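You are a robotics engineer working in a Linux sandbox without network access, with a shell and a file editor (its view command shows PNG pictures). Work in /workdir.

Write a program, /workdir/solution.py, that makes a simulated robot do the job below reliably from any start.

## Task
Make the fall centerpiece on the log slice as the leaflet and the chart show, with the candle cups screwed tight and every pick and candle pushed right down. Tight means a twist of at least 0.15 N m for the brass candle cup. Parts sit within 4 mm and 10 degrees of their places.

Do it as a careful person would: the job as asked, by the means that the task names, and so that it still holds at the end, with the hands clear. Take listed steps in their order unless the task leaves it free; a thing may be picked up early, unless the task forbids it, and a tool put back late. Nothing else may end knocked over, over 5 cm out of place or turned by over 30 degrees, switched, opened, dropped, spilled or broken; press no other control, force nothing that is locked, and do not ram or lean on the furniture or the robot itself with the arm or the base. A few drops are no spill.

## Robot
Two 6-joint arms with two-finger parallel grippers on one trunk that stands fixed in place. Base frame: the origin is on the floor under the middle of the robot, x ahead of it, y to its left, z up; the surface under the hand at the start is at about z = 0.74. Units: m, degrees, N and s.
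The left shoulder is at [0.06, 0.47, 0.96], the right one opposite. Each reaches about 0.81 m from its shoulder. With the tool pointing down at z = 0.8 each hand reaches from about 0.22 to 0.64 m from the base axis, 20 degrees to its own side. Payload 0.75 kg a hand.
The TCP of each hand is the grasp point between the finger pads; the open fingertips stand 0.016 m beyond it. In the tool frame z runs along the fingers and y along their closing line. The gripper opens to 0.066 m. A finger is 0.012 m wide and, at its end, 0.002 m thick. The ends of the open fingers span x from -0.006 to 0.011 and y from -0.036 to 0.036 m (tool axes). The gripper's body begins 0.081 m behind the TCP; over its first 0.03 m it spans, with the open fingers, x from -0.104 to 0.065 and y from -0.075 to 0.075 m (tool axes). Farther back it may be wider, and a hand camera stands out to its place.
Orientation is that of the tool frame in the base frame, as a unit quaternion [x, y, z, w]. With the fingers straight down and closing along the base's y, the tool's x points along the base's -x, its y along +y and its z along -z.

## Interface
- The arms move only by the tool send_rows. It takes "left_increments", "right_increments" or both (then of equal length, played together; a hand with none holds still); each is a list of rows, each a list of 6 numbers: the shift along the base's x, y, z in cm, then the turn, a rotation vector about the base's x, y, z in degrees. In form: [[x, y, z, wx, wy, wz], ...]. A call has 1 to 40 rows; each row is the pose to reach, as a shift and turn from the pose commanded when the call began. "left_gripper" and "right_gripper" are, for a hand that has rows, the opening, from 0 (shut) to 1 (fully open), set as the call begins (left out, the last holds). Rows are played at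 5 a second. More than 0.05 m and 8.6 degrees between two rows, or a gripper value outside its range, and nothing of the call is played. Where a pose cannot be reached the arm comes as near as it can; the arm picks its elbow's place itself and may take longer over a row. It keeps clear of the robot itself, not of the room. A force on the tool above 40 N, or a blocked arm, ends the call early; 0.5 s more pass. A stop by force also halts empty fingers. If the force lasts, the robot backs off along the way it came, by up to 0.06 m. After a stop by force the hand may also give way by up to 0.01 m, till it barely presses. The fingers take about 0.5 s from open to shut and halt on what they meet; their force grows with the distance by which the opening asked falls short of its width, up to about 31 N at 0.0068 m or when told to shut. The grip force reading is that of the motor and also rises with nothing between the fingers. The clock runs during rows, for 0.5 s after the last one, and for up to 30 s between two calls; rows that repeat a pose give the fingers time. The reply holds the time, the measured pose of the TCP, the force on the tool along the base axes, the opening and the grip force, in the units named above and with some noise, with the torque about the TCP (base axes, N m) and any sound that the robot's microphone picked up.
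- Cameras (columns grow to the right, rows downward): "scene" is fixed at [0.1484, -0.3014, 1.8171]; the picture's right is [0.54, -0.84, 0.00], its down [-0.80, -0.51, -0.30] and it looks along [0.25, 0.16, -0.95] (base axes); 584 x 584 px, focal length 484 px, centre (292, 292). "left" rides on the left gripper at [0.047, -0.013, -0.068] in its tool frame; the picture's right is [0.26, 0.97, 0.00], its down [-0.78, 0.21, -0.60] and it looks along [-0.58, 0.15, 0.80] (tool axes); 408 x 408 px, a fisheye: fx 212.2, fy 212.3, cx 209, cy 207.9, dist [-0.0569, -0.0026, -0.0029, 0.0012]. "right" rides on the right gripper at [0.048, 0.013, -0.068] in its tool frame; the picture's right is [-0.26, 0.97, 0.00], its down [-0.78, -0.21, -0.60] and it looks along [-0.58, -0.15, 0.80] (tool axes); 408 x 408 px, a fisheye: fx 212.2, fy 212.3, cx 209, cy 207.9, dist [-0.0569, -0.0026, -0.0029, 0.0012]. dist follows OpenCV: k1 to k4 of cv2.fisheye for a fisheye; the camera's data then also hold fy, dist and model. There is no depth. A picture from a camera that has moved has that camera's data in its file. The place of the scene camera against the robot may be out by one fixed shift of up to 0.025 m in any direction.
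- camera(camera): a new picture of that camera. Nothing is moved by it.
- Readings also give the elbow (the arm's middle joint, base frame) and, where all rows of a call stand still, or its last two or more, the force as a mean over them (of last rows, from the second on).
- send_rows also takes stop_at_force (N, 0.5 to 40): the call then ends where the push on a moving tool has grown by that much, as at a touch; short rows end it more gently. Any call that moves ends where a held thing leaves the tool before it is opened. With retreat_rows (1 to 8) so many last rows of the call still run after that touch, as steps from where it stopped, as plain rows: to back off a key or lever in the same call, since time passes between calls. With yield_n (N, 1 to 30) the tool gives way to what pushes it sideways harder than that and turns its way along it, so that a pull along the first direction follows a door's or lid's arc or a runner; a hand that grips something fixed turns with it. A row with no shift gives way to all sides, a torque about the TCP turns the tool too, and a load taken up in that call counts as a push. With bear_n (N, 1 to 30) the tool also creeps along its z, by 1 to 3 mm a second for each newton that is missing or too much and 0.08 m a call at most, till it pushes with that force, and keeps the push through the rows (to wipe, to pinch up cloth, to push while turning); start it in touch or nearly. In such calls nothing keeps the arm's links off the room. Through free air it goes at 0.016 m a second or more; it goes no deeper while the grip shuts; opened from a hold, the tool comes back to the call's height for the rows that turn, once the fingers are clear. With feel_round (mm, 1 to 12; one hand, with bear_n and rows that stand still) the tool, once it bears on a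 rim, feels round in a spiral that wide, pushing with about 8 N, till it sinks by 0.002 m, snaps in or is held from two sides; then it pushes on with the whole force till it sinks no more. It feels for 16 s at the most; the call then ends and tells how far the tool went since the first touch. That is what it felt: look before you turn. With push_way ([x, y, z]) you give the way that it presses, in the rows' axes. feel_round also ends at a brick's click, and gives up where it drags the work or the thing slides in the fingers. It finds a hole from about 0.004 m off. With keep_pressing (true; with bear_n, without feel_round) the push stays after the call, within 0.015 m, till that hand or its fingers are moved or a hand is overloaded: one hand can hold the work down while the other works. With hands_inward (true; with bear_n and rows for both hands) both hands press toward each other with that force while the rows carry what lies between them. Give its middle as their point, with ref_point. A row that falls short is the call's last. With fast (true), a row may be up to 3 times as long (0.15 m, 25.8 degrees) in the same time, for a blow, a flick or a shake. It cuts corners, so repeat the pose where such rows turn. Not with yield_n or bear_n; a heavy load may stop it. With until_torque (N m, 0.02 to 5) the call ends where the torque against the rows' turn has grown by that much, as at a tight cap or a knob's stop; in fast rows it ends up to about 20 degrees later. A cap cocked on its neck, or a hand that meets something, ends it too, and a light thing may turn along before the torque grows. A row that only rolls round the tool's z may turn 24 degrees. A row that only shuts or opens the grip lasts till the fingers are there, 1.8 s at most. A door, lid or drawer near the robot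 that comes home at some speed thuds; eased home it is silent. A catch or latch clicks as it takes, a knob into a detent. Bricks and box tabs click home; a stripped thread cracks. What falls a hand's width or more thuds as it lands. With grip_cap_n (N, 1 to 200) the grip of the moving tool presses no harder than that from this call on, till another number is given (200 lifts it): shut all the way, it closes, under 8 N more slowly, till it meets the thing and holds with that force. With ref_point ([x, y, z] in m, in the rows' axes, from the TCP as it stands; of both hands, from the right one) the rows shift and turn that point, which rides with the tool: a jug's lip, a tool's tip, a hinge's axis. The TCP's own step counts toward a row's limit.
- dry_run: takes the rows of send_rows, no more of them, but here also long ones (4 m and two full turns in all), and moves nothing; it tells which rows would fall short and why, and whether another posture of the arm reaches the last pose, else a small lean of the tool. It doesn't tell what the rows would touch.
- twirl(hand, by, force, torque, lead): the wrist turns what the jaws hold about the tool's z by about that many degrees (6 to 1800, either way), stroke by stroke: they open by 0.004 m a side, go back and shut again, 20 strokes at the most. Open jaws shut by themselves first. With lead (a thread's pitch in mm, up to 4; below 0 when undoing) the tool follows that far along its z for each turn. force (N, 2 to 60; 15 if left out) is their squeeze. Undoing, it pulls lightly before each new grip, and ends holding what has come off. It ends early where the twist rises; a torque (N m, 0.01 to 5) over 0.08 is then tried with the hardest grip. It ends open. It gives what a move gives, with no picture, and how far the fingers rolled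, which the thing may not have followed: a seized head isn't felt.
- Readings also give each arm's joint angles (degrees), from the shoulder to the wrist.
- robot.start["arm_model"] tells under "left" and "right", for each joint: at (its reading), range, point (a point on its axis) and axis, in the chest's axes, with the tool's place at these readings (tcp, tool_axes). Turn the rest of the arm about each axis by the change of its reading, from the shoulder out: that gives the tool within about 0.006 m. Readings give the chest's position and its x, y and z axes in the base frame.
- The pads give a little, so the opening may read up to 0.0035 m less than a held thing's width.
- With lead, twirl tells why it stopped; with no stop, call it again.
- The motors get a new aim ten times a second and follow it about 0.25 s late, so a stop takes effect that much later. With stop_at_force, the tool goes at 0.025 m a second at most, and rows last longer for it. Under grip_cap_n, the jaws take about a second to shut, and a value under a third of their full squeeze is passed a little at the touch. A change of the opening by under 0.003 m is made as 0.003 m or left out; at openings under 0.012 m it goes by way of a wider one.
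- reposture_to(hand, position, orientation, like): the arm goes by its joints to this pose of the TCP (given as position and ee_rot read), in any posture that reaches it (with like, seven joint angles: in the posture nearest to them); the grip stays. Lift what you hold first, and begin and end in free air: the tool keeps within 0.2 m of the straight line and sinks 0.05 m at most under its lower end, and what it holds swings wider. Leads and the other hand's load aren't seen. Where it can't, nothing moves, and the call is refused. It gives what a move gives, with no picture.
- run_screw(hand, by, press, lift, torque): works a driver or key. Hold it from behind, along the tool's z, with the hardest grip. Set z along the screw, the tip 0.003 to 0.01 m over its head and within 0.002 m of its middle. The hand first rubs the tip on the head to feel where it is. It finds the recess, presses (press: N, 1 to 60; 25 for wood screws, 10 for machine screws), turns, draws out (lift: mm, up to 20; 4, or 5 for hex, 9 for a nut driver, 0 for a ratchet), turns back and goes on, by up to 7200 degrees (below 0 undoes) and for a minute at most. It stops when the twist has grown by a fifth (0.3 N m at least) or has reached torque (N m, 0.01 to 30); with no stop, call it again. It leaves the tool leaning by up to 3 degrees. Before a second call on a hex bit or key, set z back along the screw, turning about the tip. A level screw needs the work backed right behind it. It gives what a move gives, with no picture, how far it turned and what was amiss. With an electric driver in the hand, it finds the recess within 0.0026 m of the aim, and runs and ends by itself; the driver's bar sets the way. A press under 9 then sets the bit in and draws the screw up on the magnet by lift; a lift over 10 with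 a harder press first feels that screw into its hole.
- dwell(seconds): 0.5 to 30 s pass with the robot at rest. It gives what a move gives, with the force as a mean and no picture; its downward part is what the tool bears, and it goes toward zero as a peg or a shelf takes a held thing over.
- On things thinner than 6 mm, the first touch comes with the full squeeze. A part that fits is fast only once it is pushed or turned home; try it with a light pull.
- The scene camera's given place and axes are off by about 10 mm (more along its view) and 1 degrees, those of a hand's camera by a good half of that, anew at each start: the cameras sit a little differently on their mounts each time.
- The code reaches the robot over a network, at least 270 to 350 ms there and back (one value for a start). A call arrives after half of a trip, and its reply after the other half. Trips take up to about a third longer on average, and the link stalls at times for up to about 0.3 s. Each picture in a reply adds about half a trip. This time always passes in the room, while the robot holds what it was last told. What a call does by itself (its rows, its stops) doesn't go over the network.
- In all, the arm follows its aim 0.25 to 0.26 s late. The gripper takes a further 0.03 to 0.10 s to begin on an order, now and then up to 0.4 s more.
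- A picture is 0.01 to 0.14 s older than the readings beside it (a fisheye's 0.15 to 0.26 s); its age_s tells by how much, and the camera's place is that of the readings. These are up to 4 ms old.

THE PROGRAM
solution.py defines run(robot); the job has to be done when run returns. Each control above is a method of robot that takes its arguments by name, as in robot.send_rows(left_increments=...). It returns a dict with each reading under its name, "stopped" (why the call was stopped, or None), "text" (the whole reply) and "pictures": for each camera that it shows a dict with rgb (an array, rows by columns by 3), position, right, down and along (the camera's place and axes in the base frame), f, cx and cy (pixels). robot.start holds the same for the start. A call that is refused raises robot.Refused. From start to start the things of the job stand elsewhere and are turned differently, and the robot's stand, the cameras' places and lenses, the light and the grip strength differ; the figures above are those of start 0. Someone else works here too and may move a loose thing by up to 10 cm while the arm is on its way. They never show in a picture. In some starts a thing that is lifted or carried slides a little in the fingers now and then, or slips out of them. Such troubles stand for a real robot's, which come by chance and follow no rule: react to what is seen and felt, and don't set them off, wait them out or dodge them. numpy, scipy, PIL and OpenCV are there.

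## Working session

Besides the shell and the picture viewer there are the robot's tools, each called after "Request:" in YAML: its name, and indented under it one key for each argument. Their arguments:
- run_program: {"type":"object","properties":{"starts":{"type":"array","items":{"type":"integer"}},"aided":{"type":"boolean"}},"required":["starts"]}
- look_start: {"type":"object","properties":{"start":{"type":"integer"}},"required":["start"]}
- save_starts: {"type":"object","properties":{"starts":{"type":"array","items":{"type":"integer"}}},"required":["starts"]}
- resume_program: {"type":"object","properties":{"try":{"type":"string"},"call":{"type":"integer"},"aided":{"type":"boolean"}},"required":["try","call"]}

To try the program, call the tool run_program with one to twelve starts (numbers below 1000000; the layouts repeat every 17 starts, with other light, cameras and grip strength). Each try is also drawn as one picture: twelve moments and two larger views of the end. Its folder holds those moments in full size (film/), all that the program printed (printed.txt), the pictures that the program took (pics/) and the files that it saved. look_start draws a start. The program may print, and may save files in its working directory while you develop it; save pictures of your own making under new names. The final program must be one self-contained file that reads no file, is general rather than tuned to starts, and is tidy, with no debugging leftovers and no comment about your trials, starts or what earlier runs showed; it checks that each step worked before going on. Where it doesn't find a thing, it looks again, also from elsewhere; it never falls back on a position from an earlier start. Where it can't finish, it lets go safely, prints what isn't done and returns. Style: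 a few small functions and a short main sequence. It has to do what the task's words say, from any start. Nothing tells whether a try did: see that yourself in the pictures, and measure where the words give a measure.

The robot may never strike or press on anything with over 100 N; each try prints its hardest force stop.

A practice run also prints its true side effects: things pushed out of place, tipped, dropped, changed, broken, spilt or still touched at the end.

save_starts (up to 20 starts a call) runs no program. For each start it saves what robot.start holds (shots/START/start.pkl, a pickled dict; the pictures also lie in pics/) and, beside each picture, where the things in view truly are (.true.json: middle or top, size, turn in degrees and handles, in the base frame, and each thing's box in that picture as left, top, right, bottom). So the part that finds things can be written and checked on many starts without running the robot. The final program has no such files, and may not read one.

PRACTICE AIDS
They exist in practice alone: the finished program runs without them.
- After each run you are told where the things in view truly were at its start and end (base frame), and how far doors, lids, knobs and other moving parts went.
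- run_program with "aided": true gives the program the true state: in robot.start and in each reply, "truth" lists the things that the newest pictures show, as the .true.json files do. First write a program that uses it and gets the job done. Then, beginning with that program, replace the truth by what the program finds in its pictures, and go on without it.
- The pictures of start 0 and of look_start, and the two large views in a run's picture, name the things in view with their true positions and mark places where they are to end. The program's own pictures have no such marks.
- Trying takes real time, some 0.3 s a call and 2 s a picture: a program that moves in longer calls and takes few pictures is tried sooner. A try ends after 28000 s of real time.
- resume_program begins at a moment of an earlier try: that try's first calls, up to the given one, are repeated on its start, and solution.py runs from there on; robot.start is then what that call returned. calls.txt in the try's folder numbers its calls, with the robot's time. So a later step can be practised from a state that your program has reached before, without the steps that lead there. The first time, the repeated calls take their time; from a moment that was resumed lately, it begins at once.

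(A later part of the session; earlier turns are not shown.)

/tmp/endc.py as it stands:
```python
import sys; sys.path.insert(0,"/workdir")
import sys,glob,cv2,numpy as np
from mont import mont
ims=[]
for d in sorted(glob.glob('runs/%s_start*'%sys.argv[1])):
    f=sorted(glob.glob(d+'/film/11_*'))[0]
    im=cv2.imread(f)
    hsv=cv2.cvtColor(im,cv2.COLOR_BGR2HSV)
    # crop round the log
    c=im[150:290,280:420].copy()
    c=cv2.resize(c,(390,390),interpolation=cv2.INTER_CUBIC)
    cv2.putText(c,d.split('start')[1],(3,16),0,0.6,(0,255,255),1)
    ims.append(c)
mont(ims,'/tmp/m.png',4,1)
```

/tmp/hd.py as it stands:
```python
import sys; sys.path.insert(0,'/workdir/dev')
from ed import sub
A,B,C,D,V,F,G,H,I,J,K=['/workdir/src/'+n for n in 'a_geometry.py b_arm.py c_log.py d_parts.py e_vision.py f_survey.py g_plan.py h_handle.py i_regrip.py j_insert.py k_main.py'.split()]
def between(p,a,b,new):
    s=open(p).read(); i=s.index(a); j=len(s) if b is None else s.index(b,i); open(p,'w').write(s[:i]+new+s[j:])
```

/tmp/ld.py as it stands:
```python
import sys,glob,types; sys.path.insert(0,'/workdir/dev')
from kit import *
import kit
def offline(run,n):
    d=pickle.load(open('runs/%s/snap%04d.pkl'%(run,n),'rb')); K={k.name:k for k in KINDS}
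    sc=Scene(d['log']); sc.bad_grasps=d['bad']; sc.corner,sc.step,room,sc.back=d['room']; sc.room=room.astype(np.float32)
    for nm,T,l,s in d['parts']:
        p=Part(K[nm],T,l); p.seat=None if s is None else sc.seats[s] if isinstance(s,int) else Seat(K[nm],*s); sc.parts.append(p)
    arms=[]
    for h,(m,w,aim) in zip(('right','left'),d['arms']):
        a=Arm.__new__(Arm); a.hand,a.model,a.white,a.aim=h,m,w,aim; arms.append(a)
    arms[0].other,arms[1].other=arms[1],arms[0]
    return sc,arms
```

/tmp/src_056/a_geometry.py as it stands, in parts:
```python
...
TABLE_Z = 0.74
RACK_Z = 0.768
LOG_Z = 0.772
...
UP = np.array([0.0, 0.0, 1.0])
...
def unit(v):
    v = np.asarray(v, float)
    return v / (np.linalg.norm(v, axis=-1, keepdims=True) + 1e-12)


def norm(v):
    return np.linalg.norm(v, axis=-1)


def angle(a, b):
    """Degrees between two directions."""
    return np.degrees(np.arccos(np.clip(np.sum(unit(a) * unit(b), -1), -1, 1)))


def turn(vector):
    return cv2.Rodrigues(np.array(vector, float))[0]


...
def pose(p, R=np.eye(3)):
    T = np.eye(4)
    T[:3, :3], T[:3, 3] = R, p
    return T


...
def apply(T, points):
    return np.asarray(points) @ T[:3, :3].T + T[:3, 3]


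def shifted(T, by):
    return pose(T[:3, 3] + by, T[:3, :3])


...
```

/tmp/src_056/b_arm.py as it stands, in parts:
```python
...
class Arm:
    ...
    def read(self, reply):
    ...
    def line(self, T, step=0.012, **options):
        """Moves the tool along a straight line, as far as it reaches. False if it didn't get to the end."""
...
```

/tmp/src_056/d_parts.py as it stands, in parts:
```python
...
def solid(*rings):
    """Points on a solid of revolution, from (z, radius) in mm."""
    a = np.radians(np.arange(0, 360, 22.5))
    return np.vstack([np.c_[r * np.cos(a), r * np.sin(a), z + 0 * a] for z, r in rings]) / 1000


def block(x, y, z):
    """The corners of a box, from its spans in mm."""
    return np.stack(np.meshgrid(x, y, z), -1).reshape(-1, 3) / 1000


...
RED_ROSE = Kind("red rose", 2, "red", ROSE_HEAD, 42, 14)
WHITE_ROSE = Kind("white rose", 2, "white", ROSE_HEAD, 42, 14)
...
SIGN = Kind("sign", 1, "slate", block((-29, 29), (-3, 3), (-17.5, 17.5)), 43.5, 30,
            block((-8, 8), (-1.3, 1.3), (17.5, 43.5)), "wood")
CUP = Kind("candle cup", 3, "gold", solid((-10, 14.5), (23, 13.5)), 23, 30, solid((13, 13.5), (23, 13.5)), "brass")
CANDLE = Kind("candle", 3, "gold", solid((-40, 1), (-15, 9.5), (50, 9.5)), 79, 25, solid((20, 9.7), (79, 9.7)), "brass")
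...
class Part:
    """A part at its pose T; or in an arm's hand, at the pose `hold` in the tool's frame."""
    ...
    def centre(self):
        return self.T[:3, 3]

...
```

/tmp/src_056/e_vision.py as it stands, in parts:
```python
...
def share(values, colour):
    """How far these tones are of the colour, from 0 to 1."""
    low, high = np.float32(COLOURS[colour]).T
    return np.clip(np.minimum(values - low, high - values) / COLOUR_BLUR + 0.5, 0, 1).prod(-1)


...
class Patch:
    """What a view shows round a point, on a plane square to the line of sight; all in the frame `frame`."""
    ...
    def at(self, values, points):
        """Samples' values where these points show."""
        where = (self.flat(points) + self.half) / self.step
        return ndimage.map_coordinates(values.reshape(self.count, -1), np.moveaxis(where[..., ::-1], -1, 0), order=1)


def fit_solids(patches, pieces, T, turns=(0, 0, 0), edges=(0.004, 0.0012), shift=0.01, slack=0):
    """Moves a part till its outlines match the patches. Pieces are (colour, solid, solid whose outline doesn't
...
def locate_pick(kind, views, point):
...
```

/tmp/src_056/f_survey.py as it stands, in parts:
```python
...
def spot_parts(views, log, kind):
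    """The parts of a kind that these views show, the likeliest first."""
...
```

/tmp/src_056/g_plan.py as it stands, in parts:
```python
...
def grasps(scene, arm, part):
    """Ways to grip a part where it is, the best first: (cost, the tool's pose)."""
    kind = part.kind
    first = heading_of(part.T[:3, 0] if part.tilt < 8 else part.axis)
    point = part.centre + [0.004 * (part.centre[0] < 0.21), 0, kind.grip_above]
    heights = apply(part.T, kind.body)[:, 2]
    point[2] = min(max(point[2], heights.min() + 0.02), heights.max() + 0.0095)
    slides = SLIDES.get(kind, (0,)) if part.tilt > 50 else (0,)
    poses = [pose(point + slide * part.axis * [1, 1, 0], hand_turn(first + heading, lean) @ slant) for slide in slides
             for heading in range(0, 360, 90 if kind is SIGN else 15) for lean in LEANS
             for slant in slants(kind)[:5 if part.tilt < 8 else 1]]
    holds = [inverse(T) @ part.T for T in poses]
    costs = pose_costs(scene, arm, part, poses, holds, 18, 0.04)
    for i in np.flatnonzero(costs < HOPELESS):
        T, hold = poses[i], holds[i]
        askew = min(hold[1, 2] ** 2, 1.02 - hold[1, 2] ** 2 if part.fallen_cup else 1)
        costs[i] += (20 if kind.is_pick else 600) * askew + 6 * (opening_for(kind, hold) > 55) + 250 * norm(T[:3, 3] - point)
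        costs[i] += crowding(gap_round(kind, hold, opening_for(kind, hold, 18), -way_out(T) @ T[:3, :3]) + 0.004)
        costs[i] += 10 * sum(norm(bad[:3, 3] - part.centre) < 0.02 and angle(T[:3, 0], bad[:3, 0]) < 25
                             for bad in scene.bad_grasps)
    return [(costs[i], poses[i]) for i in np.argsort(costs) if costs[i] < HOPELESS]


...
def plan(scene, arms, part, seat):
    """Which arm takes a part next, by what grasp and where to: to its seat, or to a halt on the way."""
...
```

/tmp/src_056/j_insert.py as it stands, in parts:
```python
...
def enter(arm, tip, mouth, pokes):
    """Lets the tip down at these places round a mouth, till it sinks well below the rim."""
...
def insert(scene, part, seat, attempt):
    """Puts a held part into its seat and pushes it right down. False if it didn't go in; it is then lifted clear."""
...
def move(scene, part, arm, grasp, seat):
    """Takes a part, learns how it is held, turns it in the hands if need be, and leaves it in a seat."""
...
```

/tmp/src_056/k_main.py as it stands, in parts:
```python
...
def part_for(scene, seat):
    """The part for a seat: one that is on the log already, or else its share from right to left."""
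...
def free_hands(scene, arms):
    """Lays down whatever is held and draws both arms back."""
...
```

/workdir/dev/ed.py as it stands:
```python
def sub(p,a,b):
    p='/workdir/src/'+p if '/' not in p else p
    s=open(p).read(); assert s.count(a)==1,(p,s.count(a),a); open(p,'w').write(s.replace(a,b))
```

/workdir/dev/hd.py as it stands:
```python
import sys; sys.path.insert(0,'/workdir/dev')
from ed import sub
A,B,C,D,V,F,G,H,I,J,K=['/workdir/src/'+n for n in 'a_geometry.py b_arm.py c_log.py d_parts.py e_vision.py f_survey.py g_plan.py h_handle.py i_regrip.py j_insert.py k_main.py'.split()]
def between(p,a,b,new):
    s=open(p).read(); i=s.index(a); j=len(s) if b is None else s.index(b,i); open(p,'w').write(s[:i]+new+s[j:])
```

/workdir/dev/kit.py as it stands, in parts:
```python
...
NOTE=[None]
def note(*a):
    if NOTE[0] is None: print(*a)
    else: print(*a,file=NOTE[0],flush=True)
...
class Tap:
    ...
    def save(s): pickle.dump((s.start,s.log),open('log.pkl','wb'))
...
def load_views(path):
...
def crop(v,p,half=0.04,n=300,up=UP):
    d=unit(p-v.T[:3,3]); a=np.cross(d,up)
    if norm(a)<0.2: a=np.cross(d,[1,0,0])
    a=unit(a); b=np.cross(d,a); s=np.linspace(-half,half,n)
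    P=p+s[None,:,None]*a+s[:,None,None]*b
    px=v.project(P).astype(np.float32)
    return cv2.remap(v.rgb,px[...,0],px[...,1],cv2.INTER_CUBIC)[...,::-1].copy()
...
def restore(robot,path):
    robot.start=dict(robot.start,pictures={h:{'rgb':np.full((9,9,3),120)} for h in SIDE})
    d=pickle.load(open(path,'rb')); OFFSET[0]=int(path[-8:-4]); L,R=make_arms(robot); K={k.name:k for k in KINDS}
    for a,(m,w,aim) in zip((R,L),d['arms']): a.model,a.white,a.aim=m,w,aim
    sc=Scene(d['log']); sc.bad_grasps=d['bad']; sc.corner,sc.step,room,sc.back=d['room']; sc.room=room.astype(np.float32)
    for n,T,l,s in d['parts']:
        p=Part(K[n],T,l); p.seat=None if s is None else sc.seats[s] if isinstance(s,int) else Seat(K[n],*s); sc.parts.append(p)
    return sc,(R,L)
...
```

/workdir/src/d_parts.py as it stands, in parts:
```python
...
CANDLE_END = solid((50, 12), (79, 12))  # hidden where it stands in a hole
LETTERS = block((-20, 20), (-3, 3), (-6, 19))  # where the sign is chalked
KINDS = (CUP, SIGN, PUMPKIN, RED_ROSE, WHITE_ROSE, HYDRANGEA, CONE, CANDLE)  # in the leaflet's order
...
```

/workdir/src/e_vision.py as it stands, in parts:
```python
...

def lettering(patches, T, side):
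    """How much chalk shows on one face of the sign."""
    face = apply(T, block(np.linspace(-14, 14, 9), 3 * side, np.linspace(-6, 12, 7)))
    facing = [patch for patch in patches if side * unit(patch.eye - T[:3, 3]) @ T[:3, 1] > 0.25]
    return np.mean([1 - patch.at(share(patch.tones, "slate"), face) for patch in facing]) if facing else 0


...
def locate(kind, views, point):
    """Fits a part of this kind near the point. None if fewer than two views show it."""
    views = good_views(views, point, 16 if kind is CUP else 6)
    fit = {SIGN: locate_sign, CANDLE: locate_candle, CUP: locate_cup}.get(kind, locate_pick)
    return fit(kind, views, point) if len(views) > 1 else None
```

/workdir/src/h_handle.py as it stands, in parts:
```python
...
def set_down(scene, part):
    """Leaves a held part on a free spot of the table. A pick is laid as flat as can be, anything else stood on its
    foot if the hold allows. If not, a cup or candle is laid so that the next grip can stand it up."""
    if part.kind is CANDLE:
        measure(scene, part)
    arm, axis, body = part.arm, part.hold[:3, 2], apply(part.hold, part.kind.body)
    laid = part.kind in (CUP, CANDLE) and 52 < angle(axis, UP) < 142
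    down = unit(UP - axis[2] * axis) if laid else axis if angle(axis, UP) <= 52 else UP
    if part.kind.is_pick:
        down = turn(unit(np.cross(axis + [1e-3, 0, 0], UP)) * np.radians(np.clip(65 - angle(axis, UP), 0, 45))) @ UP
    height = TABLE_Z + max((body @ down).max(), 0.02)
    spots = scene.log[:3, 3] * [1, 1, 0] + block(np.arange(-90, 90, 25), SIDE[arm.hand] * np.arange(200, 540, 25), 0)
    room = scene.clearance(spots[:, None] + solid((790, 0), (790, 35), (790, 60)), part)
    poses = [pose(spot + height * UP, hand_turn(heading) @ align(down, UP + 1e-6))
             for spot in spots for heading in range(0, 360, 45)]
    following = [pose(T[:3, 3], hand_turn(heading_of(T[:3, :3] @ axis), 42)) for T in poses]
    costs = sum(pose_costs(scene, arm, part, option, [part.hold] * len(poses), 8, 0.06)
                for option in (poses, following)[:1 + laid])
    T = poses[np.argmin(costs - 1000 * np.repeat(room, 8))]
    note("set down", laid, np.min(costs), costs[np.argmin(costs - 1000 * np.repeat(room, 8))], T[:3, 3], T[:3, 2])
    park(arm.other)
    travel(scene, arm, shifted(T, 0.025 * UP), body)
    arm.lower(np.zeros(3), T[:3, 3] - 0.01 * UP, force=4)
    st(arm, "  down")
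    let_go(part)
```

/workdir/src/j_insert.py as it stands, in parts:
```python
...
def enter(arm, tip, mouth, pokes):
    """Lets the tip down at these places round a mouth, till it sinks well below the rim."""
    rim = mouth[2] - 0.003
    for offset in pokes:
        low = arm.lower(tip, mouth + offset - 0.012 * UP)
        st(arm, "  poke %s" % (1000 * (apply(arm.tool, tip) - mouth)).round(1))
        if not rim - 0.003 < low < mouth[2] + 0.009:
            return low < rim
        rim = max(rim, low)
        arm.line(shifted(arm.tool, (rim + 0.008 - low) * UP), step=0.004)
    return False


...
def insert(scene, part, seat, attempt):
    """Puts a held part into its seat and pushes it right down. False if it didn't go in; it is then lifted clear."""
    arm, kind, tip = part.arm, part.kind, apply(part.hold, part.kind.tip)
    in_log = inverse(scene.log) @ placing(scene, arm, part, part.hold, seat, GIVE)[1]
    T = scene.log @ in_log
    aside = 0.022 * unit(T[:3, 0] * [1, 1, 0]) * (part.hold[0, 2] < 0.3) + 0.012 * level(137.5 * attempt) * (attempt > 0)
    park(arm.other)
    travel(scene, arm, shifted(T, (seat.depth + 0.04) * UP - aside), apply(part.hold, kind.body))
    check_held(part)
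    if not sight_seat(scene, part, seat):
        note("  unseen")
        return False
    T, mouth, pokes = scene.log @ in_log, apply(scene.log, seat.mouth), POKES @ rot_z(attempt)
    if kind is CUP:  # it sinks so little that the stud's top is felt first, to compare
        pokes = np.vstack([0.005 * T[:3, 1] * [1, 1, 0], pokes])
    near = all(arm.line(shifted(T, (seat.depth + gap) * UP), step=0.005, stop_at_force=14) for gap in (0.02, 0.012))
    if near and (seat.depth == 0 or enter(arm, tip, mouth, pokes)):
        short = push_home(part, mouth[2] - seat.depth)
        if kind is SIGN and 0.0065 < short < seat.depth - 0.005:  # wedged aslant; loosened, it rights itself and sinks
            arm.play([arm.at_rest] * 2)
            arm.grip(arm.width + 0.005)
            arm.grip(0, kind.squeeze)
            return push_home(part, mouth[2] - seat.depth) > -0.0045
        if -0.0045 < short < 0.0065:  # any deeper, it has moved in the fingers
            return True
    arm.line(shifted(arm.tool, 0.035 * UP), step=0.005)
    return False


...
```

View /tmp/m.png

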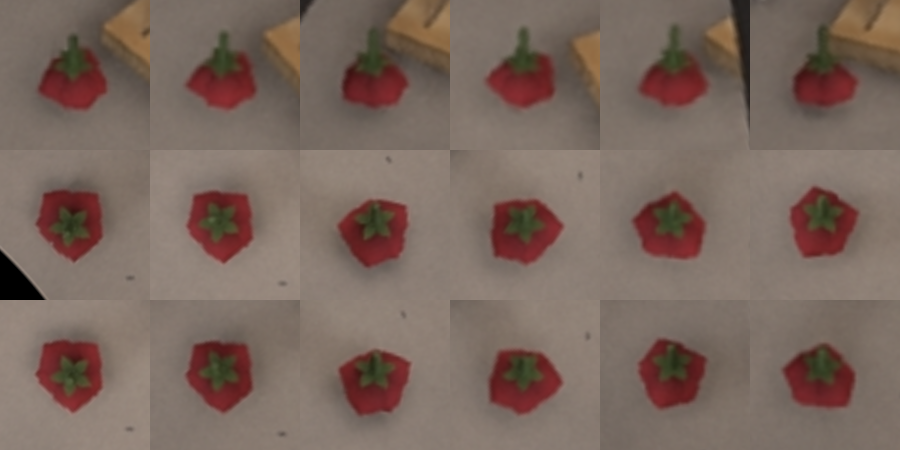

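```bash
cd /workdir && cat > /tmp/e1.py <<'EOF'
exec(open('/workdir/dev/hd.py').read())
sub(D,'''LETTERS = block(''','''CALYX = solid((9, 12), (16, 12))  # the green back of a rose
LETTERS = block(''')
sub(V,'''def lettering(''','''def locate_rose(kind, views, point):
    """A rose can also stand on its face; its calyx then shows from above."""
    part = locate_pick(kind, views, point)
    if part.likeness > 0.2:
        height = min((z + 0.013 for z in (TABLE_Z, RACK_Z, LOG_Z)), key=lambda z: abs(z - part.centre[2]))
        patches = [Patch(view, part.centre, 0.05) for view in views]
        T, likeness = fit_solids(patches, [(kind.colour, kind.head, CALYX)], pose(np.r_[part.centre[:2], height]),
                                 shift=(0.01, 0.01, 0))
        green = [patch.at(share(patch.tones, "green"), apply(T, solid((13, 4)))).mean() for patch in patches]
        note("   calyx %.2f like %.2f was %.2f" % (np.median(green), likeness, part.likeness), T[:3, 3])
        if np.median(green) > 0.5:
            return Part(kind, T, likeness)
    return part


def lettering(''')
sub(V,'''    fit = {SIGN: locate_sign, CANDLE: locate_candle, CUP: locate_cup}.get(kind, locate_pick)
    return fit(kind, views, point) if len(views) > 1 else None''','''    special = {SIGN: locate_sign, CANDLE: locate_candle, CUP: locate_cup, RED_ROSE: locate_rose, WHITE_ROSE: locate_rose}
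    return special.get(kind, locate_pick)(kind, views, point) if len(views) > 1 else None''')
EOF
python3 /tmp/e1.py; cat dev/kit.py | head -48; cat build.py
```

```text
"""development glue: loads the source parts, records every call"""
import glob,pickle,time,numpy as np
np.set_printoptions(precision=4,suppress=True,linewidth=170)
NOTE=[None]
def note(*a):
    if NOTE[0] is None: print(*a)
    else: print(*a,file=NOTE[0],flush=True)
for _f in sorted(glob.glob('/workdir/src/*.py')): exec(compile(open(_f).read(),_f,'exec'))
class Tap:
    def __init__(s,robot):
        s._r=robot; s.start=robot.start; s.Refused=robot.Refused; s.n=0; s.log=[]; s.truth=robot.start.get('truth'); NOTE[0]=open('notes.txt','w')
    def __getattr__(s,name):
        def f(**k):
            r=getattr(s._r,name)(**k); s.n+=name!='dry_run' or 1
            if r.get('stopped'): note('   [%d stopped: %s]'%(s.n,r['stopped']))
            s.log.append((name,k,{a:b for a,b in r.items() if a!='pictures'}))
            if r.get('truth'): s.truth=r['truth']
            return r
        return f
    def save(s): pickle.dump((s.start,s.log),open('log.pkl','wb'))
def make_arms(robot):
    L,R=Arm(robot,'left'),Arm(robot,'right'); L.other,R.other=R,L; return L,R
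def extra(r):
    return ' | '.join(l for l in r['text'].split('\n') if not l.startswith(('left_','right_','chest','time_s','left joints','right joints')))
def resume(robot,path):
    robot=Tap(robot); L,R=make_arms(robot); s=pickle.load(open(path,'rb')); L.model,R.model=s[:2]
    return robot,L,R,s[2]
def snap(arm,name):
    v=arm.look(); cv2.imwrite(name+'.png',v.rgb[...,::-1]); return v
def st(arm,tag='',pt=(0,0,0)):
    note(tag,'p',(apply(arm.tool,pt)*1e3).round(1),'tilt %.1f'%angle(arm.tool[:3,2],-UP),'F',arm.force,'Tq',arm.reply[arm.hand+'_ft_torque'],'w',arm.width,arm.reply[arm.hand+'_grip_force'],extra(arm.reply))
def save_views(views,path):
    pickle.dump([dict(hand=v.arm.hand,white=v.arm.white,hands=v.hands,q=v.q,rgb=v.rgb,focal=v.focal,centre=v.centre,dist=v.dist,tool=v.tool,T=v.T,told=v.told) for v in views],open(path,'wb'))
def load_views(path):
    import types
    out=[]; arms={}
    for d in pickle.load(open(path,'rb')):
        v=View.__new__(View); v.__dict__.update(d); out.append(v)
        v.arm=arms.setdefault(d['hand'],types.SimpleNamespace(hand=d['hand'],white=d.get('white')))
        if 'hands' not in d: v.hands=[(v.tool,0.066)]
    for a in arms.values():
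        if a.white is None: a.white=table_grey(np.vstack([v.rgb[clear_pixels(v)>0][::23] for v in out if v.arm is a]))
    return out
def ortho(v,x0,x1,y0,y1,z,res=0.001):
    xs=np.arange(x1,x0,-res); ys=np.arange(y1,y0,-res)
    P=np.zeros((len(xs),len(ys),3)); P[...,0]=xs[:,None]; P[...,1]=ys[None]; P[...,2]=z
    px=v.project(P).astype(np.float32)
    return cv2.remap(v.rgb,px[...,0],px[...,1],cv2.INTER_CUBIC)[...,::-1].copy()
"""python3 build.py debug|final -> solution.py"""
import sys,glob,re,ast
src='\n\n'.join(open(f).read().rstrip('\n')+'\n' for f in sorted(glob.glob('/workdir/src/*.py')))
if sys.argv[1]=='debug':
    kit=open('/workdir/dev/kit.py').read()
    want={'note','Tap','extra','st','save_views','tru','trus','keep','snapshot','saved','done'}
    body='\n'.join(ast.get_source_segment(kit,n) for n in ast.parse(kit).body if getattr(n,'name',None) in want)
    src+='\n\nimport pickle,time,traceback\nnp.set_printoptions(precision=4,suppress=True,linewidth=170)\nNOTE=[None];KEPT=[];OFFSET=[0]\n'+body+'''
_run=run
def run(robot):
    robot=Tap(robot)
    try: _run(robot)
    except Exception: note(traceback.format_exc()); print('EXC',traceback.format_exc()[-200:])
    finally: robot.save()
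'''
else:
    src=''.join(l for l in src.splitlines(True) if not re.match(r'\s*(if .*: )?(note|st|keep|saved|done)\(',l))
open(sys.argv[2] if len(sys.argv)>2 else '/workdir/solution.py','w').write(src); ast.parse(src); print(len(src.splitlines()),'lines')
```

```bash
cd /workdir && cat > /tmp/rz.py <<'EOF'
exec(open('/tmp/ld.py').read())
import io
for f in sys.argv[1:]:
    run=f.split('/')[1]; n=int(f[-8:-4])
    try: sc,arms=offline(run,n)
    except Exception as e: continue
    views=load_views(f); out=[]
    for k in (RED_ROSE,WHITE_ROSE):
        kit.NOTE[0]=io.StringIO()
        ps=spot_parts(views,sc.log,k)
        cal=[l.strip()[6:] for l in kit.NOTE[0].getvalue().split('\n') if 'calyx' in l and float(l.split()[1])>0.25]
        up=[p for p in ps if p.tilt>170]
        if cal or up: out.append('%s %s UP:%s'%(k.name,cal,[(p.centre.round(3).tolist(),round(float(p.likeness),2)) for p in up]))
    print(run,n,*out,flush=True)
EOF
python3 /tmp/rz.py runs/056_start421/views{1122,1238,1555}.pkl; wc -w /tmp/fa /tmp/fb
(python3 /tmp/rz.py $(cat /tmp/fa) > /tmp/oa 2>&1 &  python3 /tmp/rz.py $(cat /tmp/fb) > /tmp/ob 2>&1; wait); cat /tmp/oa /tmp/ob | wc -l;  grep -h rose /tmp/oa /tmp/ob | cut -c1-330
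```

```text
056_start421 1122 red rose ['0.92 like 0.83 was 0.83 [ 0.5941 -0.7451  0.753 ]'] UP:[([0.594, -0.745, 0.753], 0.83)]
056_start421 1238 red rose ['0.99 like 0.84 was 0.61 [ 0.3491 -0.6318  0.753 ]'] UP:[([0.349, -0.632, 0.753], 0.84)]
056_start421 1555 red rose ['1.00 like 0.83 was 0.29 [ 0.349  -0.6318  0.753 ]'] UP:[([0.349, -0.632, 0.753], 0.83)]
  45 /tmp/fa
  45 /tmp/fb
  90 total
90
```

```bash
cd /workdir && cat > /tmp/e2.py <<'EOF'
exec(open('/workdir/dev/hd.py').read())
sub(G,'''        costs[i] += 10 * sum(norm(bad''','''        costs[i] += kind.is_pick * max(0, angle(hold[:3, 2], UP) - 130)  # the other hand has to get at its stem
        costs[i] += 10 * sum(norm(bad''')
sub(H,'''        down = turn(unit(np.cross(axis + [1e-3, 0, 0], UP)) * np.radians(np.clip(65 - angle(axis, UP), 0, 45))) @ UP
''','''        lean = np.interp(angle(axis, UP), (20, 65, 115, 160), (45, 0, 0, -45))
        down = turn(unit(np.cross(axis + [1e-3, 0, 0], UP)) * np.radians(lean)) @ UP
''')
sub(J,'''till it sinks well below the rim."""''','''till it sinks well below the rim. Gives how deep, or 0."""''')
sub(J,'''            return low < rim
        rim = max(rim, low)
        arm.line(shifted(arm.tool, (rim + 0.008 - low) * UP), step=0.004)
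    return False
''','''            return (mouth[2] - low) * (low < rim)
        rim = max(rim, low)
        arm.line(shifted(arm.tool, (rim + 0.008 - low) * UP), step=0.004)
    return 0
''')
sub(J,'''    if near and (seat.depth == 0 or enter(arm, tip, mouth, pokes)):
''','''    depth = enter(arm, tip, mouth, pokes) if near and seat.depth else 0
    if near and (depth or not seat.depth):
''')
sub(J,'''        if -0.0045 < short < 0.0065:  # any deeper, it has moved in the fingers
            return True
''','''        went_in_freely = kind.is_pick and depth > 0.011
        if short < 0.0065 and (short > -0.0045 or went_in_freely):  # any deeper, it has moved in the fingers
            return True
''')
EOF
python3 /tmp/e2.py; grep -n "poke\|pushed" runs/05[3-6]_start*/notes.txt | grep -B1 "pushed -[4-9]\|pushed -1[0-9]" | cut -c1-210 | head -40; grep -n "def snapshot" -A14 dev/kit.py; grep -n "def restore_at" -A22 dev/kit.py
```

```text
runs/056_start413/notes.txt:468:  poke [ -0.2  -0.4 -11.7] p [ 344.6 -136.6  812.4] tilt 0.9 F [ 0.4 -1.7  1.3] Tq [-0.03, 0.0, 0.03] w 0.0409 24.4 
runs/056_start413/notes.txt:469:  pushed -5.6 p [ 345.7 -135.7  798.5] tilt 1.1 F [-1.1 -1.4  9.6] Tq [-0.1, 0.04, 0.01] w 0.0385 23.8 
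--
runs/056_start419/notes.txt:494:  poke [ -0.9   4.1 -13.4] p [359.9 -44.3 866.3] tilt 4.8 F [ 1.9 -1.8  1.5] Tq [0.15, 0.11, -0.02] w 0.0192 22.4 
runs/056_start419/notes.txt:495:  pushed -7.7 p [360.  -44.1 851.5] tilt 4.7 F [-1.5  3.2 -0.1] Tq [-0.01, 0.03, 0.01] w 0.0192 22.7 
--
runs/056_start421/notes.txt:361:  poke [ -1.7   2.2 -12.2] p [474.6 -69.2 803.6] tilt 30.5 F [-2.2  3.3  0.7] Tq [-0.04, -0.01, 0.0] w 0.0311 4.4 
runs/056_start421/notes.txt:362:  pushed -8.3 p [475.3 -69.5 787.5] tilt 30.5 F [-0.6  1.7  6.1] Tq [0.05, 0.02, 0.0] w 0.0312 4.7 
--
runs/056_start426/notes.txt:406:  poke [ -2.    2.  -14.5] p [521.9  41.8 802.8] tilt 24.0 F [-3.7  3.3  0.5] Tq [-0.01, -0.05, 0.04] w 0.0317 4.8 
runs/056_start426/notes.txt:407:  pushed -6.4 p [524.7  41.6 790.7] tilt 24.6 F [ 0.4  1.6 12.5] Tq [-0.29, -0.22, 0.07] w 0.0317 6.2 
runs/056_start426/notes.txt:414:  poke [ 4.7  5.6 -7.8] p [526.1  41.7 802.8] tilt 13.6 F [ 5.4 -1.3  5.9] Tq [0.03, -0.05, -0.03] w 0.0295 5.3 
runs/056_start426/notes.txt:416:  pushed -4.0 p [525.4  40.6 786.5] tilt 13.8 F [-7.3  5.3 10.8] Tq [0.07, 0.03, 0.04] w 0.0034 6.0 
100:def snapshot(scene,arms):
101-    n=arms[0].robot.n+OFFSET[0]
102-    seat=lambda s: None if s is None else scene.seats.index(s) if s in scene.seats else (s.mouth,s.depth)
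103-    pickle.dump(dict(arms=[(a.model,a.white,a.aim) for a in arms],log=scene.log,bad=scene.bad_grasps,room=(scene.corner,scene.step,scene.room.astype(np.float16),scene.back),
104-        parts=[(p.kind.name,p.T,p.likeness,seat(p.seat)) for p in scene.parts]),open('snap%04d.pkl'%n,'wb'))
105-    note('SNAP',n,'t=%.0f cpu=%.0f'%(arms[0].reply['time_s'],time.process_time()))
106-OFFSET=[0]
107-def restore(robot,path):
108-    robot.start=dict(robot.start,pictures={h:{'rgb':np.full((9,9,3),120)} for h in SIDE})
109-    d=pickle.load(open(path,'rb')); OFFSET[0]=int(path[-8:-4]); L,R=make_arms(robot); K={k.name:k for k in KINDS}
110-    for a,(m,w,aim) in zip((R,L),d['arms']): a.model,a.white,a.aim=m,w,aim
111-    sc=Scene(d['log']); sc.bad_grasps=d['bad']; sc.corner,sc.step,room,sc.back=d['room']; sc.room=room.astype(np.float32)
112-    for n,T,l,s in d['parts']:
113-        p=Part(K[n],T,l); p.seat=None if s is None else sc.seats[s] if isinstance(s,int) else Seat(K[n],*s); sc.parts.append(p)
114-    return sc,(R,L)
121:def restore_at(robot,run,snap,call):
122-    scene,arms=restore(robot,'%s/snap%04d.pkl'%(run,snap)); OFFSET[0]=call
123-    for name,k,r in pickle.load(open(run+'/log.pkl','rb'))[1][snap:call]:
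124-        for a in arms:
125-            if a.hand+'_increments' in k:
126-                row=np.array(k[a.hand+'_increments'][-1]); T=forward(a.hand,a.aim)
127-                a.aim=backward(a.hand,pose(T[:3,3]+row[:3]/100,turn(np.radians(row[3:]))@T[:3,:3]))
128-        if r.get('stopped'):
129-            for a in arms: a.read(r); a.aim=a.at_rest
130-    for a in arms: a.read(robot.start)
131-    note([np.degrees(a.aim-a.at_rest).round(1) for a in arms]); return scene,arms
```

```bash
cd /workdir && cat > solution.py <<'EOF'
import sys; sys.path.insert(0,'/workdir/dev')
from kit import *
def run(robot):
    robot=Tap(robot)
    scene,arms=restore(robot,'/workdir/runs/056_start421/snap1122.pkl')
    views=load_views('/workdir/runs/056_start421/views1122.pkl')
    new=[p for p in spot_parts(views,scene.log,RED_ROSE) if p.tilt>170]
    scene.parts=[p for p in scene.parts if not (p.kind is RED_ROSE and p.tilt>100)]+new
    seats=[s for s in scene.seats if s.kind is RED_ROSE and all(p.seat is not s for p in scene.parts)]
    note(len(seats))
    try:
        for s in seats[:1]:
            part=part_for(scene,s)
            move(scene,part,*plan(scene,arms,part,s))
            if part.seat is not s: move(scene,part,*plan(scene,arms,part,s))
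    except Trouble as t: print('TROUBLE',t)
    try: free_hands(scene,arms)
    except Trouble as t: print('TROUBLE',t)
    robot.save()
EOF
cat > /tmp/t1.py <<'EOF'
exec(open('/tmp/ld.py').read())
sc,arms=offline('056_start421',1122)
kit.NOTE[0]=open('/dev/null','w')
views=load_views('/workdir/runs/056_start421/views1122.pkl')
new=[p for p in spot_parts(views,sc.log,RED_ROSE) if p.tilt>170]
sc.parts=[p for p in sc.parts if not (p.kind is RED_ROSE and p.tilt>100)]+new
kit.NOTE[0]=None
for s in [s for s in sc.seats if s.kind is RED_ROSE and all(p.seat is not s for p in sc.parts)]:
    part=part_for(sc,s); print(part.centre,part.tilt)
    arm,g,goal=plan(sc,arms,part,s); print(arm.hand,angle(g[:3,2],part.axis),g[:3,3])
EOF
python3 /tmp/t1.py
```

```text
[ 0.5941 -0.7451  0.753 ] 179.99988540334746
plan red rose right  [29.1  inf 41.1 41.1 42.9]
right 137.99999999987273 [ 0.5941 -0.7451  0.76  ]
[0.3676 0.2707 0.754 ] 72.85958952891042
plan red rose left  [ inf 12.5 29.  29.1  inf]
left 37.859589529022486 [0.3676 0.2707 0.757 ]
```

Request:
resume_program:
  try: "056_start421"
  call: 1122
  aided: true

```text
start 421: the program ran to its end; ended at 2658 s after 46 calls; force stops 0; side effects: none; picture: runs/057_start421/film.png
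truly, at the start (base frame, m): drilled log slice middle [0.436, -0.185, 0.76], turned -89.0 degrees; green hydrangea pick middle [0.5, -0.398, 0.783], turned -90.0 degrees; orange pumpkin pick middle [0.5, -0.47, 0.782], turned -43.0 degrees; red rose pick middle [0.512, -0.668, 0.753], turned -135.0 degrees; pine cone pick middle [0.427, -0.396, 0.787], turned 51.0 degrees; orange pumpkin pick middle [0.408, -0.578, 0.774], turned -62.0 degrees; white rose pick middle [0.43, -0.471, 0.777], turned 145.0 degrees; white rose pick middle [0.43, 0.048, 0.777], turned -168.0 degrees; orange pumpkin pick middle [0.548, 0.245, 0.774], turned -20.0 degrees; pine cone pick middle [0.5, 0.047, 0.787], turned -74.0 degrees; red rose pick middle [0.36, 0.27, 0.753], turned -154.0 degrees; orange pumpkin pick middle [0.428, 0.12, 0.782], turned 20.0 degrees; green hydrangea pick middle [0.5, 0.12, 0.783], turned 67.0 degrees; little chalk sign middle [0.571, 0.12, 0.782], turned -90.0 degrees; yellow taper candle middle [0.572, -0.47, 0.807], turned -90.0 degrees; yellow taper candle middle [0.572, 0.048, 0.807], turned -90.0 degrees
truly, at the end (base frame, m): drilled log slice middle [0.436, -0.186, 0.76], turned -89.0 degrees; green hydrangea pick middle [0.5, -0.398, 0.783], turned -90.0 degrees; orange pumpkin pick middle [0.529, -0.261, 0.786], turned -132.0 degrees; red rose pick middle [0.35, -0.651, 0.753], turned 59.0 degrees; pine cone pick middle [0.427, -0.396, 0.787], turned 51.0 degrees; orange pumpkin pick middle [0.376, -0.289, 0.786], turned -60.0 degrees; white rose pick middle [0.43, -0.471, 0.777], turned 145.0 degrees; white rose pick middle [0.43, 0.048, 0.777], turned -168.0 degrees; orange pumpkin pick middle [0.371, -0.085, 0.786], turned -8.0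 degrees; pine cone pick middle [0.5, 0.047, 0.787], turned -74.0 degrees; red rose pick middle [0.36, 0.27, 0.753], turned -154.0 degrees; orange pumpkin pick middle [0.525, -0.107, 0.786], turned -69.0 degrees; green hydrangea pick middle [0.5, 0.12, 0.783], turned 67.0 degrees; little chalk sign middle [0.315, -0.188, 0.786], turned -89.0 degrees; yellow taper candle middle [0.572, -0.47, 0.807], turned -90.0 degrees; yellow taper candle middle [0.572, 0.048, 0.807], turned -90.0 degrees
TROUBLE the red rose can't be turned in the hands
```

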